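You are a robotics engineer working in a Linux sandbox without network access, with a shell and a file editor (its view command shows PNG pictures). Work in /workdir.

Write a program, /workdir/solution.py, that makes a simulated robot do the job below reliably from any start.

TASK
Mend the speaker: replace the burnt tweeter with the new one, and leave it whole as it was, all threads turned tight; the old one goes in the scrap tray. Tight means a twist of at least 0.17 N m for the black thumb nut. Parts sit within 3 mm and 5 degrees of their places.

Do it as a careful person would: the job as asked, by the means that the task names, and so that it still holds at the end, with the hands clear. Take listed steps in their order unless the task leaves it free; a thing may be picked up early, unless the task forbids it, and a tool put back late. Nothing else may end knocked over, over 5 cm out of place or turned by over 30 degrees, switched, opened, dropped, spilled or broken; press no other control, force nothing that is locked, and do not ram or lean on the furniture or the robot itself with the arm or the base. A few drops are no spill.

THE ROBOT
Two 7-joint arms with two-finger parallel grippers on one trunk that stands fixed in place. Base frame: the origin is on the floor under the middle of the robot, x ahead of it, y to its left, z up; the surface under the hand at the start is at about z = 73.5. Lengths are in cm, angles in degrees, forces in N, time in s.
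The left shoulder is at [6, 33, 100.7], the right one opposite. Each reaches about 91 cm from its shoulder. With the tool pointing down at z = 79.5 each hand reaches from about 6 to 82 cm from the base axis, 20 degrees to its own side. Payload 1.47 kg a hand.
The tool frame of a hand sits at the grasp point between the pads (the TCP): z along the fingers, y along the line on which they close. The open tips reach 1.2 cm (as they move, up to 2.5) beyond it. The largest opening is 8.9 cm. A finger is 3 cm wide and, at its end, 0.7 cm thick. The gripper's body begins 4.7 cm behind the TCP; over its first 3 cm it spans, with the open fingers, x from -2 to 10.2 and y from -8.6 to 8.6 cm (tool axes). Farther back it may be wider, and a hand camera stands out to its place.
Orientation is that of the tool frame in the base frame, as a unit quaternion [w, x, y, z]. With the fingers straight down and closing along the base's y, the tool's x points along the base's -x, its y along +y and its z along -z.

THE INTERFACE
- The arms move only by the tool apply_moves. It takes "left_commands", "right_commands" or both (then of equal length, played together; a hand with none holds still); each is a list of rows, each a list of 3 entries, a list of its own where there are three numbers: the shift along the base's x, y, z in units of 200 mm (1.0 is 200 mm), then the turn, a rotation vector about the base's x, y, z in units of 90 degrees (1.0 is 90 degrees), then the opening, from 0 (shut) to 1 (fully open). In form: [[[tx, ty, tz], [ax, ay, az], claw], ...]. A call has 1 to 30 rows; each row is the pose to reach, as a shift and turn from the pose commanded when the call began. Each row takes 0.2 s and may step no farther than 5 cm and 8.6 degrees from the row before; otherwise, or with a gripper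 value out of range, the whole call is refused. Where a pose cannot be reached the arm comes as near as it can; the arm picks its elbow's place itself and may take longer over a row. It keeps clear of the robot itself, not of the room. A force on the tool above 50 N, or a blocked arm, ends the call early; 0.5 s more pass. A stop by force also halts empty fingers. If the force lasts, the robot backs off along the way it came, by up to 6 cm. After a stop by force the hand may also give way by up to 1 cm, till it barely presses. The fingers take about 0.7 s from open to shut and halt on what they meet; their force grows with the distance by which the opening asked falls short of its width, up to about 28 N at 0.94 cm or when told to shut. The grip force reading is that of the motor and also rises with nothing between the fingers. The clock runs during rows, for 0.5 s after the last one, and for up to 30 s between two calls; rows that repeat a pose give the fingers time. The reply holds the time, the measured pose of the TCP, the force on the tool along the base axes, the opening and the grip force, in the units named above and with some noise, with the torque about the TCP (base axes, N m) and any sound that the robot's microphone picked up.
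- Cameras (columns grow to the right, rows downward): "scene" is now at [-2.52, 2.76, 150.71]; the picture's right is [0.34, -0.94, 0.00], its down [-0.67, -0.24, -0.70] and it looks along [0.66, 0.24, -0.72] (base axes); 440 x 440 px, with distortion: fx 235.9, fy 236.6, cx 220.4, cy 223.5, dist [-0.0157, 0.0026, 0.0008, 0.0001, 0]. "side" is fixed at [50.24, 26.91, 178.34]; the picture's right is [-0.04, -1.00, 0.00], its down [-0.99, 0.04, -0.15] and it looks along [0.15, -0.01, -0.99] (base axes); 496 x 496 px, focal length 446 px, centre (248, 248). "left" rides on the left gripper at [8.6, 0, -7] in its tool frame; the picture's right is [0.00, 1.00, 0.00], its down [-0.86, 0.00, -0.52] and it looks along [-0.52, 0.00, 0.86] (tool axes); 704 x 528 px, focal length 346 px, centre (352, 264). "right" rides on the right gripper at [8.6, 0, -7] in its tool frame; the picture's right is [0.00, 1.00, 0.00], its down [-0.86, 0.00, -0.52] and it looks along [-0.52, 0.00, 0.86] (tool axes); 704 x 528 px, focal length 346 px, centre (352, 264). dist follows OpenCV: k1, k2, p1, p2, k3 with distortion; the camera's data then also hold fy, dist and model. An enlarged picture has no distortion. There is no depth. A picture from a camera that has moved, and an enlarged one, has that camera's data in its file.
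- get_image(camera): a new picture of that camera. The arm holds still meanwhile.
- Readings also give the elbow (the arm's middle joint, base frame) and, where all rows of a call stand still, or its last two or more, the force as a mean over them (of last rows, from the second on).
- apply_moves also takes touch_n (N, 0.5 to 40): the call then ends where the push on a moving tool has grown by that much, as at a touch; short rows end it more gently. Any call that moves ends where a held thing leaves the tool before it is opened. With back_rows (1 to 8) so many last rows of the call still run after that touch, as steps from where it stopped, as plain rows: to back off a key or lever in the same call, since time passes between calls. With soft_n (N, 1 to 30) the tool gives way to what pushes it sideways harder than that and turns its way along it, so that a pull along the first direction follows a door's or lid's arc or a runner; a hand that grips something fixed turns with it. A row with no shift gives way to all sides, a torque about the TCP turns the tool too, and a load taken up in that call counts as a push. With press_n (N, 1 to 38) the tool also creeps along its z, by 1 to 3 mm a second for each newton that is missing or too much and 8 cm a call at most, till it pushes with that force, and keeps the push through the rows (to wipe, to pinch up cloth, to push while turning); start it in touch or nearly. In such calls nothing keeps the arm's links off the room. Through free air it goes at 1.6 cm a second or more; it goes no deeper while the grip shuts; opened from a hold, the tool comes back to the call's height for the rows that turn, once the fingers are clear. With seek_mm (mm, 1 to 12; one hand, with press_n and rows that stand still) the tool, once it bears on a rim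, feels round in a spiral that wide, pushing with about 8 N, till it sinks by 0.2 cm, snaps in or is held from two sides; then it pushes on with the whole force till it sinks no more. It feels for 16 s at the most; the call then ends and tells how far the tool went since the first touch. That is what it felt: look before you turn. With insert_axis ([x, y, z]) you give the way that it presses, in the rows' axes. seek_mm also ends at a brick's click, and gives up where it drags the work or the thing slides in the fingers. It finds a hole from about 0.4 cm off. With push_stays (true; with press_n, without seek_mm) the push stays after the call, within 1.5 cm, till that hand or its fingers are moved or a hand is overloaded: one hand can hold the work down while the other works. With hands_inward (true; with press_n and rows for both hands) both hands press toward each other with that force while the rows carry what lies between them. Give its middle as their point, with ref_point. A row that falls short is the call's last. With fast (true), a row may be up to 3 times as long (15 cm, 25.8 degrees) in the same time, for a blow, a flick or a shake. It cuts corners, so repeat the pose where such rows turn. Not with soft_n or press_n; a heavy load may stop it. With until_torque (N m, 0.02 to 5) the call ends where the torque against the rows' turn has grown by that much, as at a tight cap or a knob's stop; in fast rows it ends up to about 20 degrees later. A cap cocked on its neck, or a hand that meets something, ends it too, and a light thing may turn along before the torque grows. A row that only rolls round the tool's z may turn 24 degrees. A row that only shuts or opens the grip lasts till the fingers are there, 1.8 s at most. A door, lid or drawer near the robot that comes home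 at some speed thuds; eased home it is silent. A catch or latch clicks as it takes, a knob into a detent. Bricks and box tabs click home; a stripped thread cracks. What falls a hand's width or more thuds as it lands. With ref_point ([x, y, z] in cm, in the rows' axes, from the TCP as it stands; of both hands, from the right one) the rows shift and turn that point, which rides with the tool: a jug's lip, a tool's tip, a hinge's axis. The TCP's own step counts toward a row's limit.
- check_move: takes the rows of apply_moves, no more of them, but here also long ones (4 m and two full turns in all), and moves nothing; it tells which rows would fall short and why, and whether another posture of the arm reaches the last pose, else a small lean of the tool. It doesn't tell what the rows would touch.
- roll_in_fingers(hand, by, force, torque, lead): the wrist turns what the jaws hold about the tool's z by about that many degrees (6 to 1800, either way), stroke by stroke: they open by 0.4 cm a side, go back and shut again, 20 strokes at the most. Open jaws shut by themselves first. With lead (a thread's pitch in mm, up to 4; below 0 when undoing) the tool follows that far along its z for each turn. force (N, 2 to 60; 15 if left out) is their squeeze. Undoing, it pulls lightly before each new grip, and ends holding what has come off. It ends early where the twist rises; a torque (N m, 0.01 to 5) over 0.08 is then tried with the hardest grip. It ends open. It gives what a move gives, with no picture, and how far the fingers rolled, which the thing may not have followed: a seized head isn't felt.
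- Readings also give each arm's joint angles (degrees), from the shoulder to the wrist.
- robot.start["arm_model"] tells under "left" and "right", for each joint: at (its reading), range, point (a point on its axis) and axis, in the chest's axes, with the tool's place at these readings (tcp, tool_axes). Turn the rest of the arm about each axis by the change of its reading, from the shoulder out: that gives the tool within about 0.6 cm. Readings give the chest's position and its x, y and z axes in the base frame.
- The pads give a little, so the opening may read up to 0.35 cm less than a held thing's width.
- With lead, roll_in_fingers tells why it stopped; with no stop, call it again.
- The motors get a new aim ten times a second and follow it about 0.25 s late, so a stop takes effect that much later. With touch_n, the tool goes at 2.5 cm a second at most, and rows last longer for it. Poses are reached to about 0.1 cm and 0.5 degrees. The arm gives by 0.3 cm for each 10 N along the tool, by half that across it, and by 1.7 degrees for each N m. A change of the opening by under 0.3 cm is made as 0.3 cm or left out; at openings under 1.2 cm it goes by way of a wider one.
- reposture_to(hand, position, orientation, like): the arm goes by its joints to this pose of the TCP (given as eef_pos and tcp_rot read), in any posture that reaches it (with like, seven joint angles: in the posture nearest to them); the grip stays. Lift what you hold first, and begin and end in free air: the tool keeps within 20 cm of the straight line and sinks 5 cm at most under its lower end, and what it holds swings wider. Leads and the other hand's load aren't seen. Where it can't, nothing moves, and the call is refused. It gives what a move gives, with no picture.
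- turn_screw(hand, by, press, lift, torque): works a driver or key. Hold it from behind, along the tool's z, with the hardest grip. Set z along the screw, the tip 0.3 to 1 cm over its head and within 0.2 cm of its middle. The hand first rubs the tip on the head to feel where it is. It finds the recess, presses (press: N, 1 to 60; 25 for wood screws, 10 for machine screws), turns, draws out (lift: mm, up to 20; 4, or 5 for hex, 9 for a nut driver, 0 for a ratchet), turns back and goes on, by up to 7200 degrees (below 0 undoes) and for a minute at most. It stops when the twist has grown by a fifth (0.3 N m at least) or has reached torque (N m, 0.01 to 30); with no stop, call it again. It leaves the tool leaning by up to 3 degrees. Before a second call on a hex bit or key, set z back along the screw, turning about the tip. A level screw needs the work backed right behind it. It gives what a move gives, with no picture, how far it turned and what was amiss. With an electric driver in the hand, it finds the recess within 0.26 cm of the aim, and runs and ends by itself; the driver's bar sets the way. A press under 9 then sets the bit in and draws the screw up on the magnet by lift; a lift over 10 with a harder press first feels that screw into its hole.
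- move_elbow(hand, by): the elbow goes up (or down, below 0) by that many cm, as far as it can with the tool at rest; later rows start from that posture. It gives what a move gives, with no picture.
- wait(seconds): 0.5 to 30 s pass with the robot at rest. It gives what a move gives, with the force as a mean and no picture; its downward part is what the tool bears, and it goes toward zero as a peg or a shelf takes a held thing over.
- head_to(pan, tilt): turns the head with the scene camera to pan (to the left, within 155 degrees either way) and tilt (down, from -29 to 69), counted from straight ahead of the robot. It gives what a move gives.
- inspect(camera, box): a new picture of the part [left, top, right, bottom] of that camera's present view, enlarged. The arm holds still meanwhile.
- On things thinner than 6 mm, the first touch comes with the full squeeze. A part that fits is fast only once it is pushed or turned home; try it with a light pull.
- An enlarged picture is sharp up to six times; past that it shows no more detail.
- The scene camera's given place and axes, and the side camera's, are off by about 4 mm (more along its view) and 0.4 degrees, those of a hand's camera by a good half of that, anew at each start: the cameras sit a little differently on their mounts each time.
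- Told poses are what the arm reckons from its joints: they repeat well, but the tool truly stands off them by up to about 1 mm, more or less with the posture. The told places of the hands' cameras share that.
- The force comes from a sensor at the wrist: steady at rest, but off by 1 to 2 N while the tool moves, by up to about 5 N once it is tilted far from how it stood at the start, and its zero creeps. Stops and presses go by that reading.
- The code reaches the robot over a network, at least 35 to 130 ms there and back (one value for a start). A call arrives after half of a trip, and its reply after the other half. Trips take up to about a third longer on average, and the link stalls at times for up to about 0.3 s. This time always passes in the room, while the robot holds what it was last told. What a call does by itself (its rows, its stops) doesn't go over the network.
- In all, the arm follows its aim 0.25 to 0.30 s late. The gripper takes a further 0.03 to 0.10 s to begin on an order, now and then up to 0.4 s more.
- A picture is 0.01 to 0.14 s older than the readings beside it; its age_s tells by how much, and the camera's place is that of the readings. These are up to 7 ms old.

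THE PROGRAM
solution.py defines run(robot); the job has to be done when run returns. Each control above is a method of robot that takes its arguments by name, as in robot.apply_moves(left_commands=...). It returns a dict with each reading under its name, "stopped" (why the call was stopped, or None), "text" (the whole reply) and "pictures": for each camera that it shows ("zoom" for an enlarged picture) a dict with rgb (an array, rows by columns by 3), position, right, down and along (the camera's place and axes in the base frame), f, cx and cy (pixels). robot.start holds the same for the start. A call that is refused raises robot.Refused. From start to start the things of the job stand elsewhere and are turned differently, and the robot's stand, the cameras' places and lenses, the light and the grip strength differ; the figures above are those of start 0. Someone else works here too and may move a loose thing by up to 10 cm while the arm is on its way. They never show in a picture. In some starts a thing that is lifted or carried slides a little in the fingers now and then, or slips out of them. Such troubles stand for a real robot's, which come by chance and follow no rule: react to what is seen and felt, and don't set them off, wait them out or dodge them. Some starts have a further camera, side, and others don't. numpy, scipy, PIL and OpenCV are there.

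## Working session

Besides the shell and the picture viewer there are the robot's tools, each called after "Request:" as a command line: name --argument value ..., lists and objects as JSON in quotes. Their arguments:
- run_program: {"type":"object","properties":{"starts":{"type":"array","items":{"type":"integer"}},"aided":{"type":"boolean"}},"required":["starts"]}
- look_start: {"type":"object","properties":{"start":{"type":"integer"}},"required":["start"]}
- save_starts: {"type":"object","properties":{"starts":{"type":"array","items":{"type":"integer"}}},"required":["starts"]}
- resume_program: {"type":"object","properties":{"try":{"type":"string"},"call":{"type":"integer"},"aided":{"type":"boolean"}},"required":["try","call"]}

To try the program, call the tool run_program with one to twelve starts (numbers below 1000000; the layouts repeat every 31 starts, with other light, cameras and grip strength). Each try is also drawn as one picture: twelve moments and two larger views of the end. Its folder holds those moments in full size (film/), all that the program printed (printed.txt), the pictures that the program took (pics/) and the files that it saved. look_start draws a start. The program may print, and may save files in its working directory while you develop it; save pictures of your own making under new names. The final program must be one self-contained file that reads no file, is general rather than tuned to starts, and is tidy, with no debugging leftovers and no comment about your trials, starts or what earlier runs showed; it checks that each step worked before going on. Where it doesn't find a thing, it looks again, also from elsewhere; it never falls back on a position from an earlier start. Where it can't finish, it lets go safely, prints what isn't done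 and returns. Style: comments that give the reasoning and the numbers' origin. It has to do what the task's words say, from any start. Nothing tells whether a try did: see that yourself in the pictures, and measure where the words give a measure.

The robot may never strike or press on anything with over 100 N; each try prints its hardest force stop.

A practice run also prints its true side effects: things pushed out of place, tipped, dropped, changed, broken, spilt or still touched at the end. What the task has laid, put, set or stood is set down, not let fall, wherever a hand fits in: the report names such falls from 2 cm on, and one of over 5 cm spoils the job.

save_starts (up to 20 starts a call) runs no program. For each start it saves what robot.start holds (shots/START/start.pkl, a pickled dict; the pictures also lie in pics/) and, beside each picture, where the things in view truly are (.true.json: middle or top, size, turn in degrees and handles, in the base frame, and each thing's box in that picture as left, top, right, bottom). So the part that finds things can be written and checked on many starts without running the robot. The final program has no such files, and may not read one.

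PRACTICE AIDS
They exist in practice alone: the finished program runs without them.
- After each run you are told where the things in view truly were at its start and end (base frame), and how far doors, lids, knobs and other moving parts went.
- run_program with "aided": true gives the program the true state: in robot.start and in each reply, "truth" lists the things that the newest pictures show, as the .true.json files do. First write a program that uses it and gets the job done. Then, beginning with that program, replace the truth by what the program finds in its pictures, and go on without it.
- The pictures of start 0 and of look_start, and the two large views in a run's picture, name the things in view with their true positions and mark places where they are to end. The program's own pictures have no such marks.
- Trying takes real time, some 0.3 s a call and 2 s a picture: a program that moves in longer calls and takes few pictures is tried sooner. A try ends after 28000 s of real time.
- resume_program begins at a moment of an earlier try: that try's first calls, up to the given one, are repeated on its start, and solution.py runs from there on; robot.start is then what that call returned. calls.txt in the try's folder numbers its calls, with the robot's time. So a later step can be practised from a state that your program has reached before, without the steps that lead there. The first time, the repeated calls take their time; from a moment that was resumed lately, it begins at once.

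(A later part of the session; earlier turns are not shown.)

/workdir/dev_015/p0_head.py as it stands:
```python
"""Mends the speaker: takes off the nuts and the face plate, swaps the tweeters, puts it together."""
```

```bash
cd /workdir && ls && wc -l dev/p*.py && cat build.sh && cat dev/x_slip.py
```

```text
__pycache__
build.sh
dev
dev_013
dev_015
final.py
la.sh
lg.sh
mont.py
pics
reach.py
runs
shots
solution.py
start0
summ.py
    1 dev/p0_head.py
   66 dev/p1_geom.py
  195 dev/p2_parts.py
  310 dev/p3_vision.py
  223 dev/p4_arm.py
  796 dev/p5_job.py
   10 dev/pm.py
 1601 total
#!/bin/bash
cd /workdir
cat dev/p0_head.py dev/p1_geom.py <(echo; echo) dev/p2_parts.py dev/p3_vision.py dev/p4_arm.py dev/p5_job.py > final.py
if [ "$1" = final ]; then cp final.py solution.py; else cat final.py dev/tail_log.py $1 > solution.py; fi
python -m py_compile solution.py && wc -l solution.py
import zlib
def run(robot):
    rob = _Rob(robot)
    rng = np.random.default_rng(zlib.crc32(np.asarray(robot.start['pictures']['scene']['rgb']).tobytes()) + SEED)
    hold0, pick0, done = Bench.check_hold, Bench.pick_up, []
    def slip(b, arm, where):
        part = arm.load
        if len(done) >= 4 or part in done or rng.random() > 0.28: return
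        done.append(part); p = arm.aim[:3, 3].copy()
        free = where == 'hover' and b.speaker.level_distance(p) > 3 and part is not b.plate and p[0] > 60
        tilt = rng.choice([45, 60, 80]) if free and rng.random() < 0.8 else 0
        log('SLIP', rob.n, part.name, where, tilt); _print('SLIP', part.name, where, tilt)
        if tilt:
            arm.move(hand_pose((p[0], p[1], 90), arm.bearing(p), tilt)); arm.move(shifted(arm.aim, (0, 0, -8 if tilt < 70 else -5)), 1.0)
        else:
            a = rng.uniform(0, 6.3); r = rng.uniform(0, 1.2)
            arm.move(shifted(arm.aim, (0, 0, rng.uniform(0.3, 1.5)))); arm.move(shifted(arm.aim, (r * np.cos(a), r * np.sin(a), 0)))
        arm.load = None; arm.play([(STILL, STILL, part.claw)] * 5); arm.set_claw(0.0); part.astray = True
        raise Setback(f"the {part.name} slipped out of the fingers")
    def check_hold(self, arm):
        slip(self, arm, 'hover'); return hold0(self, arm)
    def pick_up(self, part):
        arm = pick0(self, part); slip(self, arm, 'lift'); return arm
    Bench.check_hold, Bench.pick_up = check_hold, pick_up
    _run(rob)
SEED = 0
```

```bash
cd /workdir && cat dev/p0_head.py dev/p1_geom.py dev/p2_parts.py
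```

```text
"""Mends the speaker: takes off the nuts and the face plate, swaps the tweeters, puts it together."""
import contextlib
import itertools

import cv2
import numpy as np
from scipy.optimize import least_squares
from scipy.spatial.transform import Rotation

# ----------------------------------------------------------------------------------------------
# Poses: 4 x 4 matrices, lengths in cm, angles in degrees
# ----------------------------------------------------------------------------------------------

STILL = (0, 0, 0)


def pose(position=STILL, turn=STILL):
    """A pose from a position and a rotation vector."""
    m = np.eye(4)
    m[:3, :3] = Rotation.from_rotvec(turn, degrees=True).as_matrix()
    m[:3, 3] = position
    return m


def upright(position, yaw=0.0):
    return pose(position, (0, 0, yaw))


def shifted(m, by):
    return pose(by) @ m


def apply(m, points):
    return np.asarray(points, float) @ m[:3, :3].T + m[:3, 3]


def turn_of(m):
    return Rotation.from_matrix(m[:3, :3]).as_rotvec(degrees=True)


def wrap(angle, period=360.0):
    return (angle + period / 2) % period - period / 2


def heading(vector):
    return float(np.degrees(np.arctan2(vector[1], vector[0])))


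def yaw_of(m):
    return heading(m[:3, 0])


def lean_of(m):
    """The angle between a part's own z and the vertical."""
    return float(np.degrees(np.arccos(np.clip(m[2, 2], -1, 1))))


def unit(vectors):
    return vectors / (np.linalg.norm(vectors, axis=-1, keepdims=True) + 1e-9)


def gap(a, b):
    """The level distance between two points."""
    return float(np.hypot(a[0] - b[0], a[1] - b[1]))


inverse = np.linalg.inv
# ----------------------------------------------------------------------------------------------
# The things on the table. Their sizes were measured on the parts, from several sides.
# ----------------------------------------------------------------------------------------------

TABLE_Z = 73.5
SPEAKER_Z = TABLE_Z + 7.5       # the face that bears the tweeter, the plate and the studs
TRAY_Z = TABLE_Z + 0.4          # the tray's floor
STUD_X, STUD_HEIGHT = 4.5, 2.2  # the studs stand either side of the tweeter's hole
NUT_SEAT = 1.4                  # a nut's foot over that face when it bears on the plate
NUT_START = 2.0                 # and when its thread just takes
PITCH = 0.1                     # M6 thread
TIGHT = 0.17                    # N m, as the task sets it


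def outline(half_x, half_y, corner, z, spacing, centre=(0, 0)):
    """Points on a level rectangle with round corners, each with the way the edge runs there."""
    rows = []
    for quarter, (sx, sy) in enumerate([(1, 1), (-1, 1), (-1, -1), (1, -1)]):
        hub = np.array([sx * (half_x - corner), sy * (half_y - corner)])
        count = max(2, round(np.pi / 2 * corner / spacing))
        for angle in (quarter + (np.arange(count) + 0.5) / count) * np.pi / 2:
            normal = np.array([np.cos(angle), np.sin(angle)])
            rows.append([*(hub + corner * normal), *normal])
        normal = np.round([-np.sin(quarter * np.pi / 2), np.cos(quarter * np.pi / 2)])
        length = 2 * ((half_y if quarter % 2 else half_x) - corner)
        count = round(length / spacing)
        for way in (np.arange(count) + 0.5) / max(count, 1) * length:
            point = hub + corner * normal + way * np.array([-normal[1], normal[0]])
            rows.append([*point, *normal])
    return np.array([[x + centre[0], y + centre[1], z, -ny, nx, 0] for x, y, nx, ny in rows])


def ring(radius, z, spacing, centre=(0, 0)):
    return outline(radius, radius, radius, z, spacing, centre)


def box_corners(low, high):
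    return np.array(list(itertools.product(*zip(low, high))), float)


class Thing:
    """Something known by its edges and by the boxes (low, high) that it fills in its own frame.

    period is the turn after which it looks the same, 0 for a round thing. sure is the share of
    its edges that a picture must show: in plain view most things get 0.8, chance under 0.6.
    tint tests the colour at the points swatch, where the shape alone doesn't tell what it is.
    """

    def __init__(self, name, edges, boxes, period, sure=0.62, swatch=None, tint=None):
        self.name, self.edges, self.boxes = name, np.vstack(edges), np.array(boxes, float)
        self.low, self.high = self.boxes[0]
        self.size = np.hypot(*self.edges[:, :2].T).max()
        self.period, self.sure, self.swatch, self.tint = period, sure, swatch, tint
        self.at = None  # the pose in which it was last seen or left
        self.astray = False  # True from a fall till it is seen again

    @property
    def place(self):
        return self.at[:3, 3]

    def corners(self, at):
        return apply(at, box_corners(self.low, self.high))

    def showing(self, at, eye):
        """The edges that face the eye, and for each whether a picture is bound to show it."""
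        return self.edges, np.ones(len(self.edges), bool)

    def distance(self, points):
        """From each point to the nearest box; below 0 inside."""
        p = apply(inverse(self.at), points)[..., None, :]
        out = np.maximum(self.boxes[:, 0] - p, p - self.boxes[:, 1])
        return (np.linalg.norm(np.maximum(out, 0), axis=-1) + np.minimum(out.max(-1), 0)).min(-1)

    def level_distance(self, points):
        """The same as seen from above, to the first and main box."""
        p = apply(inverse(upright(self.place, yaw_of(self.at))), points)[..., :2]
        out = np.maximum(self.low[:2] - p, p - self.high[:2])
        return np.linalg.norm(np.maximum(out, 0), axis=-1) + np.minimum(out.max(-1), 0)

    def covers(self, point):
        return self.at is not None and self.level_distance(point) < 0

    def hides(self, points, eye):
        """Whether it stands between each point and the eye, within 10 cm of the point."""
        way = points[:, None] + unit(eye - points)[:, None] * np.arange(0.3, 10, 0.8)[:, None]
        return self.distance(way).min(1) < -0.25


class Part(Thing):
    """A thing that gets picked up across its width, with the TCP at grip over its origin.

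    grip leaves the finger tips, which reach 2.2 to 2.5 cm beyond the TCP at these widths,
    0.25 cm over the face that the part rests on. claw opens the fingers by 0.7 to 1 cm a side.
    """

    def __init__(self, *description, grip, claw, **looks):
        super().__init__(*description, **looks)
        self.width, self.grip, self.claw = 2 * self.high[1], grip, claw

    def postures(self):
        """The turns in which it may come to rest after a fall, in groups of like ones."""
        leans = [STILL, (25, 0, 0), (-25, 0, 0), (0, 20, 0), (0, -20, 0)]
        return [[upright(STILL, yaw) @ pose(turn=lean) for yaw in range(0, 180, 4)]
                for lean in leans]


class RoundPart(Part):
    """A part made of drums (radius, bottom, top), which lies on its side at side_lean degrees.

    screen is what may stand in front of it. Of a black one, only the silhouette always shows.
    """

    def __init__(self, name, edges, drums, side_lean, screen, black=False, **more):
        self.drums, self.side_lean = np.array(drums), side_lean
        self.screen, self.black = screen, black
        radius, _, top = np.round(self.drums.max(0), 1)
        box = [(-radius, -radius, self.drums[:, 1].min()), (radius, radius, top)]
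        super().__init__(name, edges, [box], 0, **more)

    def postures(self):
        return [[upright(STILL, yaw) @ pose(turn=(0, lean, 0))
                 for yaw in range(0, 360, 10 if lean % 180 else 360)]
                for lean in (0, 25, self.side_lean, 180)]

    def pierced(self, points, rays, start):
        """Whether each line runs through a drum, farther than start from its point."""
        radius, bottom, top = (self.drums + (-0.04, 0.04, -0.04)).T  # grazing doesn't count
        (x, y, z), (dx, dy, dz) = points.T[..., None], rays.T[..., None] + 1e-9
        level = dx * dx + dy * dy
        middle = -(x * dx + y * dy) / level
        half = np.sqrt(np.maximum(middle ** 2 - (x * x + y * y - radius ** 2) / level, 0))
        enter, leave = np.sort([(bottom - z) / dz, (top - z) / dz], axis=0)
        enter = np.maximum(np.maximum(enter, middle - half), start)
        return (np.minimum(leave, middle + half) > enter).any(1)

    def showing(self, at, eye):
        own, edges = apply(inverse(at), eye), [self.edges]
        aside = np.hypot(*own[:2])
        for radius, bottom, top in self.drums[self.drums[:, 0] < aside]:
            # A drum's wall is outlined where the lines of sight touch it.
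            count = int(12 * (top - bottom) / self.size * aside / np.linalg.norm(own))
            for angle in np.arctan2(own[1], own[0]) + np.arccos(radius / aside) * np.array([-1, 1]):
                edges += [[radius * np.cos(angle), radius * np.sin(angle), z, 0, 0, 1]
                          for z in np.linspace(bottom, top, count + 2)[1:-1]]
        edges = np.vstack(edges)
        edges = edges[~self.pierced(edges[:, :3], unit(own - edges[:, :3]), 0.05)
                      & ~self.screen.hides(apply(at, edges[:, :3]), eye)]
        # Seen from the side, several rings fall on one line, which must count only once.
        flat = edges[:, :3] @ np.linalg.svd(own[None])[2][1:].T
        edges = edges[np.unique(np.round(flat * 13 / self.size), axis=0, return_index=True)[1]]
        points, rays = edges[:, :3], unit(own - edges[:, :3])
        across = unit(np.cross(rays, edges[:, 3:]))
        inner = [self.pierced(points + side * across, rays, -9) for side in (-0.12, 0.12)]
        return edges, ~(self.black & inner[0] & inner[1])


def make_speaker():
    """The origin is the middle of the tweeter's hole; x runs along the studs."""
    edges = [outline(7.5, 12.5, 0.6, 0, 0.5, (0, -6.8)), ring(6.0, 0.15, 0.5, (0, -11.8))]
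    studs = [[(x - 0.3, -0.3, 0), (x + 0.3, 0.3, STUD_HEIGHT)] for x in (-STUD_X, STUD_X)]
    # Its straight edges also fit well where it is shifted along them, so more of them must show.
    return Thing("speaker", edges, [[(-7.5, -19.3, -7.5), (7.5, 5.7, 0)], *studs], 360, sure=0.72)


def make_tray():
    walls = [[(x - 0.2, -5.5, 0), (x + 0.2, 5.5, 2.5)] for x in (-6.3, 6.3)]
    walls += [[(-6.5, y - 0.2, 0), (6.5, y + 0.2, 2.5)] for y in (-5.3, 5.3)]
    return Thing("scrap tray", [outline(6.35, 5.35, 0.95, 2.45, 0.4)],
                 [[(-6.5, -5.5, 0), (6.5, 5.5, 0.4)], *walls], 180,
                 swatch=ring(4.0, 1.5, 1.0)[:, :3],
                 tint=lambda red, green, blue: red > 1.4 * max(green, blue))


def make_plate():
    edges = [outline(5.99, 2.78, 1.2, 1.4, 0.3), ring(1.5, 1.07, 0.3),
             ring(0.365, 1.39, 0.2, (STUD_X, 0)), ring(0.365, 1.39, 0.2, (-STUD_X, 0))]
    return Part("face plate", edges, [[(-6, -2.8, 0), (6, 2.8, 1.4)]], 180, grip=2.45, claw=0.85)


def make_nut(name, speaker):
    """A knurled body on a narrow collar; the origin is under the collar."""
    edges = [ring(1.13, 1.39, 0.1), ring(0.75, 1.39, 0.12), ring(0.33, 1.37, 0.1),
             ring(1.16, 0.4, 0.1), ring(0.74, 0, 0.1), ring(0.33, 0, 0.1)]
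    # The knurls' wavy edge costs a fifth of the share, but in an enlarged view chance gets 0.4.
    return RoundPart(name, edges, [(0.74, 0, 0.45), (1.18, 0.38, 1.4)], 90, speaker, black=True,
                     grip=2.75, claw=0.44, sure=0.56)


def make_tweeter(name, speaker, tint):
    """A dome on a flange, under which the origin is, and from which the magnet hangs."""
    edges = [ring(2.29, 0.88, 0.2), ring(1.345, 0.97, 0.2), ring(2.29, 0.05, 0.3),
             ring(1.59, -1.7, 0.25)]
    return RoundPart(name, edges, [(1.6, -1.8, 0.1), (2.29, 0, 0.9)], 68, speaker,
                     grip=2.55, claw=0.72, swatch=ring(1.85, 1.0, 0.5)[:, :3], tint=tint)
```

```bash
cd /workdir && cat dev/p3_vision.py
```

```text
# ----------------------------------------------------------------------------------------------
# Seeing: a part is found by its edges, which keep their place whatever the light and colour cast
# ----------------------------------------------------------------------------------------------


class View:
    """One picture of an arm's hand camera. It is rough till that camera has been calibrated."""

    def __init__(self, picture, arm, shrink=1.0):
        self.arm, self.rough = arm, arm.mount is None
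        self.told = np.eye(4)
        axes = np.column_stack([picture["right"], picture["down"], picture["along"]])
        self.told[:3, :3] = Rotation.from_matrix(axes).as_matrix()
        self.told[:3, 3] = picture["position"] - np.mean(arm.offsets, 0)
        self.camera = self.told if self.rough else self.told @ arm.mount
        full = np.asarray(picture["rgb"], np.float32)
        size = np.array(full.shape[1::-1])
        self.rgb = cv2.resize(full, np.round(size / shrink).astype(int),
                              interpolation=cv2.INTER_AREA)
        scale = self.rgb.shape[1::-1] / size
        self.focal = scale * [picture["f"], picture.get("fy", picture["f"])]
        # The told centre counts from the picture's corner, arrays from the first pixel's middle.
        self.centre = scale * [picture["cx"], picture["cy"]] - 0.5
        self.dist = picture.get("dist")
        # On a root scale an edge between two dark faces counts nearly as one between light ones.
        self.tone = cv2.GaussianBlur(np.sqrt(self.rgb + 12.0), (0, 0), 0.9)
        self.clear = np.ones(self.rgb.shape[:2], np.uint8)
        for hull in finger_hulls(arm["width"]):
            self.hide(apply(arm.pose, hull))

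    @property
    def eye(self):
        return self.camera[:3, 3]

    def project(self, points, camera=None):
        p = apply(inverse(self.camera if camera is None else camera), points)
        q = p[..., :2] / np.maximum(p[..., 2:], 0.5)
        if self.dist is not None:
            k1, k2, p1, p2, k3 = self.dist
            x, y = np.clip(q[..., 0], -2, 2), np.clip(q[..., 1], -2, 2)
            r2 = x * x + y * y
            radial = 1 + r2 * (k1 + r2 * (k2 + r2 * k3))
            q = np.stack([x * radial + 2 * p1 * x * y + p2 * (r2 + 2 * x * x),
                          y * radial + 2 * p2 * x * y + p1 * (r2 + 2 * y * y)], -1)
        return q * self.focal + self.centre

    def hide(self, corners):
        """Leaves out what a convex body with these corners covers."""
        hull = cv2.convexHull(np.clip(self.project(corners), -9000, 9000).astype(np.int32))
        cv2.fillConvexPoly(self.clear, hull, 0)

    def shows(self, pixels):
        rows, columns = self.clear.shape
        u, v = np.moveaxis(np.round(np.clip(pixels, -9000, 9000)).astype(int), -1, 0)
        inside = (u >= 3) & (u < columns - 3) & (v >= 3) & (v < rows - 3)
        return inside & (self.clear[np.clip(v, 0, rows - 1), np.clip(u, 0, columns - 1)] > 0)

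    def sample(self, image, pixels):
        return cv2.remap(image, pixels.astype(np.float32), None, cv2.INTER_LINEAR,
                         borderMode=cv2.BORDER_REPLICATE)

    def colour(self, points):
        """The median colour at those of the points that show, or None."""
        pixels = self.project(points)
        pixels = pixels[self.shows(pixels)]
        return np.median(self.sample(self.rgb, pixels[None])[0], 0) if len(pixels) > 2 else None

    def pixel_size(self, point):
        """How many cm a pixel spans at a point."""
        return max(apply(inverse(self.camera), point)[2], 3.0) / self.focal[0]


def level_grid(low, high, step, z):
    x, y = np.meshgrid(np.arange(low[0], high[0], step), np.arange(low[1], high[1], step))
    return np.stack([x, y, np.full_like(x, z)], -1)


def edge_field(view, grid):
    """Redraws the view from straight above and gives each cell's edge as a doubled-angle vector.

    Doubling the angle makes dark-to-light and light-to-dark the same edge. The length saturates,
    so that a faint edge all round a part outweighs a strong one along a piece of it.
    """
    pixels = view.project(grid)
    flat = cv2.GaussianBlur(view.sample(view.tone, pixels), (0, 0), 0.8)
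    gx, gy = (cv2.Sobel(flat, cv2.CV_32F, dx, 1 - dx) / 8 for dx in (1, 0))
    field = np.stack([(gx * gx - gy * gy).sum(-1), (2 * gx * gy).sum(-1)], -1)
    field /= (gx * gx + gy * gy).sum(-1, keepdims=True) + 0.12 ** 2
    return field * view.shows(pixels)[..., None].astype(np.float32)


def search(view, thing, turns, z, near, radius, count=3, cells=55):
    """The best few poses of the thing in any of the turns, its origin at height z round near.

    Its radius is cut into so many cells; the fewer they are, the more the turns may be off.
    """
    origin = np.array([near[0], near[1], z])
    shapes = [thing.showing(shifted(turn, origin), view.eye)[0] for turn in turns]
    shapes = [(apply(turn, s[:, :3]), apply(turn, s[:, 3:])) for turn, s in zip(turns, shapes)]
    heights = np.concatenate([points[:, 2] for points, _ in shapes])
    if not len(heights):
        return []
    # The picture is redrawn at the height of most edges; the others go there along the sight.
    level = np.median(heights)
    slant = (view.eye - origin)[:2] / (view.eye[2] - z - level)
    shapes = [(p[:, :2] - (p[:, 2:] - level) * slant, t[:, :2] - t[:, 2:] * slant)
              for p, t in shapes]
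    step = max(view.pixel_size(origin + (0, 0, level)), thing.size / cells, radius / 400)
    half = int(max(np.abs(points).max(initial=0) for points, _ in shapes) / step) + 2
    border = radius + (half + 1) * step
    grid = level_grid(origin[:2] - border, origin[:2] + border, step, z + level)
    field = edge_field(view, grid)
    best = np.full(np.subtract(grid.shape[:2], 2 * half), -1, np.float32)
    best_turn = np.zeros(best.shape, int)
    for number, (points, runs) in enumerate(shapes):
        columns, rows = np.round(points / step).astype(int).T + half
        angle = 2 * np.arctan2(runs[:, 0], -runs[:, 1])
        pattern = np.zeros((2 * half + 1, 2 * half + 1, 2), np.float32)
        np.add.at(pattern, (rows, columns), np.c_[np.cos(angle), np.sin(angle)])
        score = cv2.matchTemplate(field, pattern / max(len(points), 70), cv2.TM_CCORR)
        best_turn[score > best] = number
        best = np.maximum(best, score)
    found = []
    for _ in range(40):
        _, score, _, (column, row) = cv2.minMaxLoc(best)
        if score < 0.1 or len(found) == count:
            break
        cv2.circle(best, (column, row), max(2, int(0.25 * thing.size / step)), -1.0, -1)
        at = shifted(turns[best_turn[row, column]], (*grid[row + half, column + half, :2], z))
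        if has_its_colour(view, thing, at):
            found.append(at)
    return found


def has_its_colour(view, thing, at):
    if thing.tint is None:
        return True
    colour = view.colour(apply(at, thing.swatch))
    return colour is not None and thing.tint(*colour)


def match_edges(view, thing, at, span):
    """Looks across each visible edge of the thing, span pixels either way, for the picture's.

    Returns the model points, the edge normals in the picture, the matched pixels, a weight
    from 0 (no edge there) to 1, and which edges the picture was bound to show.
    """
    edges, bound = thing.showing(at, view.eye)
    pixels = view.project(apply(at, edges[:, :3]))
    keep = view.shows(pixels)
    edges, bound, pixels = edges[keep], bound[keep], pixels[keep]
    if not len(edges):
        return edges[:, :3], pixels, pixels, np.zeros(0), bound
    along = unit(view.project(apply(at, edges[:, :3] + 0.01 * edges[:, 3:])) - pixels)
    across = np.c_[along[:, 1], -along[:, 0]]
    offsets = np.arange(-span - 1, span + 1.01, 0.5)
    line = pixels[:, None] + offsets[None, :, None] * across[:, None]
    profile = sum(view.sample(view.tone, line + k * along[:, None]) for k in (-1, 0, 1)) / 3
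    slope = np.linalg.norm(profile[:, 2:] - profile[:, :-2], axis=-1)
    left, middle, right = slope[:, :-2], slope[:, 1:-1], slope[:, 2:]
    offsets = offsets[2:-2]
    strength = middle ** 2 / (middle ** 2 + 0.15 ** 2)
    merit = (middle >= left) & (middle > right)
    merit = merit * strength * middle ** 0.25 * np.exp(-0.5 * (offsets / (0.7 * span)) ** 2)
    pick = (np.arange(len(edges)), merit.argmax(1))
    bend = np.minimum(left[pick] - 2 * middle[pick] + right[pick], -1e-6)
    offset = offsets[pick[1]] + np.clip(0.25 * (left[pick] - right[pick]) / bend, -0.25, 0.25)
    weight = np.where(merit[pick] > 0, strength[pick], 0.0)
    return edges[:, :3], across, pixels + offset[:, None] * across, weight, bound


def misfit(view, matches, at, scale, camera=None):
    """The pixel errors, so bent that a wrong match beyond scale counts little (Cauchy's loss)."""
    points, across, pixels, weight, _ = matches
    off = ((view.project(apply(at, points), camera) - pixels) * across).sum(1)
    return np.sign(off) * scale * np.sqrt(np.log1p(weight * (off / scale) ** 2))


# What a fit may change: shifts along the base's axes, and turns about the thing's own.
SLIDE, LIFT, ROCK, TIP, TURN = (0, 1), (2,), (3,), (4,), (5,)
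ANY = SLIDE + LIFT + ROCK + TIP + TURN


def fit(views, thing, at, free, slack=0.0):
    """Draws the thing onto the pictures' edges, from which it may lie slack cm off.

    Returns the pose, the share of its visible edge points that lie on an edge, and their number.
    """
    def changed(values):
        full = np.zeros(6)
        full[free] = values
        return shifted(at @ pose(turn=10 * full[3:]), full[:3])

    def errors(values):
        # The small pull toward the start keeps what the edges don't tell from running off.
        new = changed(values)
        return np.concatenate([0.3 * values, *(misfit(view, matched, new, reach / 4)
                                               for view, matched in zip(views, matches))])

    free = [way for way in free if thing.period or way not in TURN]
    span = np.clip(slack / views[0].pixel_size(at[:3, 3]), 4, 16)
    for reach in [*np.geomspace(span, 2, 2 if span < 6 else 3), 2.0]:
        matches = [match_edges(view, thing, at, reach) for view in views]
        if sum(matched[3].sum() for matched in matches) < 10:
            return at, 0.0, 0.0
        at = changed(least_squares(errors, np.zeros(len(free)), max_nfev=15).x)
    met = sought = 0.0
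    for view in views:
        points, across, pixels, weight, bound = match_edges(view, thing, at, 2.0)
        off = ((view.project(apply(at, points)) - pixels) * across).sum(1)
        met += (weight * (np.abs(off) < 1.0)).sum()
        sought += np.maximum(bound, weight).sum()
    # Under 70 points are too few to tell a thing by, so those lacking count as missed.
    return at, met / max(sought, 70), met


def settle(view, thing, guess, slack):
    """Fits the thing at the height and lean of the guess. Returns what fit returns."""
    z, big = guess[2, 3], thing.size > 10
    at, share, met = loose = fit([view], thing, guess, SLIDE + TURN, slack)
    if share > 0.2 and view.rough:
        # As told, the camera may stand 0.6 cm too near or too far, which changes the size.
        loose = fit([view], thing, at, SLIDE + TURN + LIFT, 0.4)
    if loose[1] > 0.35 and big:
        # On a big thing even the 1 mm by which the hand's told pose is off shows.
        loose = fit([view], thing, loose[0], ANY)
    if abs(loose[0][2, 3] - z) > 1.3 or lean_of(loose[0]) > 2 or loose[1] < share:
        return at, share, met
    return upright((*loose[0][:2, 3], z), yaw_of(loose[0])) if big else at, *loose[1:]


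def any_way(views, part, floors, near, radius, count):
    """Fits of a part that may lie any way on any of the floors, as (pose, share), best first."""
    fits = []
    for turns, floor in itertools.product(part.postures(), floors):
        z = floor - part.corners(turns[0])[:, 2].min()
        for at in search(views[0], part, turns, z, near, radius, count, cells=16):
            at = fit(views, part, fit(views, part, at, ANY, 0.4)[0], ANY)[0]
            # Each view stands off by its own 1 mm or so, and is judged without that.
            share, met = np.mean([fit([view], part, at, SLIDE)[1:] for view in views], 0)
            # Postures with like silhouettes differ in the inner edges, so here all of them count.
            sought = np.mean([len(part.showing(at, view.eye)[0]) for view in views])
            fits.append((met ** 2 / max(sought, 70), at, share))
    return [found[1:] for found in sorted(fits, key=lambda found: -found[0])]


def calibrate(views, speaker, poses):
    """The correction of the camera's told pose that makes the views agree on the speaker.

    poses are the speaker's poses as fitted in each view. Taken with the wrist turned to different
    sides, the views show the mounting error as a disagreement. Returns the correction, the
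    speaker's pose and the median misfit in pixels.
    """
    def unpack(v):
        # The views can't tell a lower camera from a higher speaker, so its height is held.
        return pose(v[:3], v[3:6]), upright((*v[6:8], SPEAKER_Z), v[8])

    def errors(v):
        mount, at = unpack(v)
        fits = [misfit(view, m, at, scale, view.told @ mount) for view, m in zip(views, matches)]
        return np.concatenate([*fits, 2 * v[:6]])

    values = np.r_[np.zeros(6), poses[0][:2, 3], yaw_of(poses[0])]
    for scale in (4, 1, 0.5, 0.5):
        if scale != 1:
            matches = [match_edges(view, speaker, at, 2.5) for view, at in zip(views, poses)]
        result = least_squares(errors, values)
        values = result.x
        mount, at = unpack(values)
        poses = [at] * len(views)
        for view in views:
            view.camera = view.told @ mount
    return mount, at, float(np.median(np.abs(result.fun)))


class Table:
    """A map of where the table top was seen to be bare."""

    STEP = 0.5

    def __init__(self):
        self.grid = level_grid((35, -60), (105, 100), self.STEP, TABLE_Z)
        self.bare = np.zeros(self.grid.shape[:2], bool)

    def update(self, view, speaker):
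        """Bare is what is even and coloured like most of the ground round the speaker."""
        pixels = view.project(self.grid)
        ray = view.eye - self.grid
        shown = view.shows(pixels) & (np.hypot(ray[..., 0], ray[..., 1]) < 1.2 * ray[..., 2])
        sample = shown & self.bare
        if sample.sum() < 200:
            sample = shown & (np.abs(speaker.level_distance(self.grid) - 9) < 6)
        if sample.sum() < 200:
            return
        shade = np.log(view.sample(view.tone, pixels))
        steep = np.hypot(*np.gradient(shade, axis=(0, 1))).max(-1)
        shade -= np.median(shade[sample], 0)
        light = shade.mean(-1)
        cast = np.linalg.norm(shade - light[..., None], axis=-1)
        like = (cast < 0.08) & (np.abs(light) < 0.3) & (steep < 0.06)
        self.bare |= shown & like

    def room(self):
        """For each cell, how far the nearest one is that is not known to be bare."""
        return cv2.distanceTransform(self.bare.astype(np.uint8), cv2.DIST_L2, 5) * self.STEP

    def avoid(self, point):
        self.bare &= np.linalg.norm(self.grid[..., :2] - point[:2], axis=-1) > 2
```

```bash
cd /workdir && cat dev/p4_arm.py
```

```text
# ----------------------------------------------------------------------------------------------
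# Moving
# ----------------------------------------------------------------------------------------------

# From the arm's model: the wrist's centre lies 24.7 cm behind the TCP and 7.6 cm aside, and at
# most 64.9 cm from the shoulder. Short of that by 0.7 cm the arm still follows well.
WRIST_BACK, WRIST_ASIDE, LONGEST_STRETCH = 24.7, 7.6, 64.2
FULL_OPENING = 8.88
CAMERA = np.array([8.6, 0, -7])  # in the tool frame


class Setback(Exception):
    """Something didn't go as planned; the step is then begun anew from what is seen."""


def hand_pose(position, facing, tilt=0.0):
    """Fingers down, the camera on the side facing; tilt swings the fingers toward that side."""
    return upright(position, facing) @ pose(turn=(180, 0, 0)) @ pose(turn=(0, tilt, 0))


def tilt_for(held):
    """The hand's tilt at which a part held in that pose is upright."""
    return wrap(np.degrees(np.arctan2(held[0, 2], -held[2, 2])) - 80) + 80


def tip_length(width):
    """How far the finger tips reach beyond the TCP; they swing on links, so it varies."""
    return np.interp(width, [0, 2.4, 4.4, 6.2, FULL_OPENING], [2.41, 2.51, 2.36, 2.06, 1.22])


def finger_hulls(width):
    """The corners of each finger's blade and of its links, in the tool frame."""
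    tip, inner = tip_length(width), width / 2
    hulls = []
    for side in (-1, 1):
        hulls.append(box_corners((-1.55, side * inner, tip - 4.6), (1.55, side * (inner + 1), tip)))
        hulls.append(np.vstack([
            box_corners((-1.8, side * (inner + 0.3), tip - 3), (1.8, side * (inner + 1.4), -4.7)),
            box_corners((-2, side * max(inner - 1.2, 1), -4.7), (2, side * (inner + 3.8), -4.7))]))
    return hulls


def hand_points(width):
    """Points all over the fingers, the underside of the gripper's body, and the wrist."""
    tip, inner = tip_length(width), width / 2
    profile = [(0, tip), (0.7, tip), (0.9, tip - 1.5), (1.4, tip - 3), (2.6, -3), (3.8, -4.5)]
    fingers = [(x, side * (inner + y), z) for x in np.linspace(-1.5, 1.5, 5)
               for side in (-1, 1) for y, z in profile]
    body = level_grid((-2, -8.6), (10.3, 8.7), 1.22, -4.7).reshape(-1, 3)
    wrist = [ring(5, z, 3)[:, :3] for z in range(-9, -25, -3)]
    return np.vstack([fingers, body, *wrist])


class Arm:
    """One arm, moved to poses in the base frame.

    Rows count from the commanded pose, which isn't told, so it is tracked here as aim.
    """

    def __init__(self, robot, side):
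        self.robot, self.side = robot, side
        self.shoulder = np.array([6, 33 if side == "left" else -33, 100.7])
        self.folded = hand_pose((38, 0.9 * self.shoulder[1], 108), 0, 10)  # out of the way
        self.reading = robot.start
        self.aim, self.rests = self.pose, 0
        self.claw = 1.0
        self.mount, self.offsets = None, []  # corrections of the camera's told pose
        self.idle = 0.0  # the upward force as last read in free air
        self.load = self.held = None  # the part in the fingers, and its pose in the tool frame

    def __getitem__(self, quantity):
        return self.reading[f"{self.side}_{quantity}"]

    @property
    def pose(self):
        w, *xyz = self["tcp_rot"]
        return pose(self["eef_pos"], Rotation.from_quat([*xyz, w]).as_rotvec(degrees=True))

    @property
    def push(self):
        """How hard the hand presses down; below 0 it pulls up."""
        return self["contact_force"][2] - self.idle

    def bearing(self, point):
        """The facing at which the wrist's last joint is in the middle of its range."""
        return heading(np.subtract(point[:2], self.shoulder[:2]))

    def twist(self, hand):
        return wrap(yaw_of(hand) - self.bearing(hand[:3, 3]))

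    def reaches(self, hand):
        to_wrist = apply(hand, (0, 0, -WRIST_BACK)) - self.shoulder
        along = to_wrist @ hand[:3, 2]
        aside = np.linalg.norm(to_wrist - along * hand[:3, 2])
        return np.hypot(along, aside - WRIST_ASIDE) <= LONGEST_STRETCH

    def lowest(self, hand):
        """The height of the lowest point of the hand and its load in that pose."""
        points = hand_points(self["width"])
        if self.load:
            points = np.vstack([points, self.load.corners(self.held)])
        return apply(hand, points)[:, 2].min()

    def within_reach(self, hand):
        """The pose, drawn toward the shoulder as far as it has to be."""
        inward = upright(STILL, self.bearing(hand[:3, 3]))[:3, 0] * -0.2
        while not self.reaches(hand) and gap(hand[:3, 3], self.shoulder) > 30:
            hand = shifted(hand, inward)
        return hand

    def vantage(self, point, height):
        """A pose that has the camera that high over a point, with the fingers out of its way."""
        hand = hand_pose(STILL, self.bearing(point), 20)
        return self.within_reach(shifted(hand, np.add(point, (0, 0, height)) - apply(hand, CAMERA)))

    def unfold(self, hand):
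        """Goes to a high pose by the joints, elbow up and the wrist's joints in mid range.

        A straight move close by the shoulder would swing the elbow out sideways, into the wall.
        """
        if self.aim[2, 3] < SPEAKER_Z + 12:  # on that way the hand may sink by 5 cm
            self.rise(SPEAKER_Z + 13 - self.aim[2, 3], 4.0)
        x, y, z, w = Rotation.from_matrix(hand[:3, :3]).as_quat().tolist()
        swing = self.bearing(hand[:3, 3]) * (-1 if self.side == "left" else 1)
        self.reading = self.robot.reposture_to(
            hand=self.side, position=hand[:3, 3].tolist(), orientation=[w, x, y, z],
            like=[swing, 0, 0, 100, 0, 70, 0])
        self.aim, self.rests = self.pose, 0

    def play(self, rows, **options):
        """Runs rows of (shift, turn, claw), counted from the aim. False if they were cut short."""
        commands = [[(np.array(shift) / 20).tolist(), (np.array(turn) / 90).tolist(), claw]
                    for shift, turn, claw in rows]
        self.reading = self.robot.apply_moves(**{f"{self.side}_commands": commands}, **options)
        shift, turn, self.claw = rows[-1]
        stop = self.reading["stopped"] or ""
        if stop or "press_n" in options:
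            self.aim, self.rests = self.pose, 0
        else:
            self.aim = pose(self.aim[:3, 3] + shift, turn) @ shifted(self.aim, -self.aim[:3, 3])
        if self.load:
            self.load.at = self.pose @ self.held
            if self["width"] < 0.4 * self.load.width or "left the tool" in stop:
                lost, self.load = self.load, None
                lost.astray = True
                raise Setback(f"the {lost.name} slipped out of the fingers")
        return not stop

    def follow(self, target, step, **options):
        """Goes straight to the target, step cm a row. False if it was stopped on the way."""
        start = self.aim
        # The wrist turns the way round that doesn't pass the ends of its range.
        swing = self.twist(target) - self.twist(start)
        swing += wrap(self.bearing(target[:3, 3]) - self.bearing(start[:3, 3]))
        lean = turn_of(upright(STILL, -swing) @ target @ inverse(start))
        shift = target[:3, 3] - start[:3, 3]
        count = int(max(np.linalg.norm(shift) / step, (abs(swing) + np.linalg.norm(lean)) / 8)) + 1
        path = [pose(start[:3, 3] + t * shift, (0, 0, t * swing)) @ pose(turn=t * lean)
                @ shifted(start, -start[:3, 3]) for t in np.arange(1, count) / count]
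        if np.linalg.norm(lean) > 3:  # between two poses in reach, a tilting hand may leave it
            path = [self.within_reach(hand) for hand in path]
        path += [target, target]
        for first in range(0, len(path), 22):  # 22 rows turn by less than half a turn
            rows = [(p[:3, 3] - self.aim[:3, 3], turn_of(p @ inverse(self.aim)), self.claw)
                    for p in path[first:first + 22]]
            if not self.play(rows, **options):
                return False
        return True

    def move(self, target, step=4.0):
        """A move through free air, after which the reading tells where the aim truly is."""
        for _ in range(3):
            if not self.follow(target, step):
                raise Setback(f"the {self.side} arm was stopped on its way")
            # The arm comes to rest up to 0.05 cm off its aim, so readings are averaged in.
            error = self.pose @ inverse(self.aim)
            miss = self.pose[:3, 3] - self.aim[:3, 3]
            self.rests += 1
            there = np.linalg.norm(miss) < 0.4 and np.linalg.norm(turn_of(error)) < 1.5
            share = max(1 / self.rests, 0.25) if there else 1.0
            self.aim = (pose(self.aim[:3, 3] + share * miss, share * turn_of(error))
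                        @ shifted(self.aim, -self.aim[:3, 3]))
            if there:
                self.idle = self["contact_force"][2]
                return
        raise Setback(f"the {self.side} arm doesn't get to where it should")

    def rise(self, by, step=2.0):
        self.move(self.within_reach(shifted(self.aim, (0, 0, by))), step)

    def set_claw(self, claw):
        self.play([(STILL, STILL, claw)])

    def take(self, part):
        """Notes the part as held. The pads have centred it and turned it square to them."""
        held = inverse(self.pose) @ part.at
        square = hand_pose(STILL, 180 if part.period and held[1, 1] > 0 else 0, tilt_for(held))
        self.load, self.held = part, shifted(inverse(square), held[:3, 3] * (1, 0, 1))
        part.astray = False

    def release(self):
        part, self.load = self.load, None
        self.set_claw(part.claw)

    def look(self):
        picture = self.robot.get_image(camera=self.side)["pictures"][self.side]
        # The camera's told place stands off the told pose of the tool by a steady 1 or 2 mm.
        self.offsets.append(picture["position"] - apply(self.pose, CAMERA))
        return View(picture, self)

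    def look_closely(self, view, part, points):
        """An enlarged view of the region with these points, as fine as the part needs it."""
        pixels = view.project(points)
        size = np.array(view.clear.shape[::-1])
        low = np.clip(pixels.min(0) - 20, 0, size - 60)
        high = np.clip(pixels.max(0) + 20, low + 60, size)
        box = np.r_[low, high].astype(int).tolist()
        picture = self.robot.inspect(camera=self.side, box=box)["pictures"]["zoom"]
        # 80 pixels across a part are enough, and shrinking to that evens out grain and knurls.
        scale = np.clip(view.pixel_size(points.mean(0)) / min(part.size / 40, 0.05), 1, 4)
        return View(picture, self, max(1, picture["f"] / view.focal[0] / scale))
```

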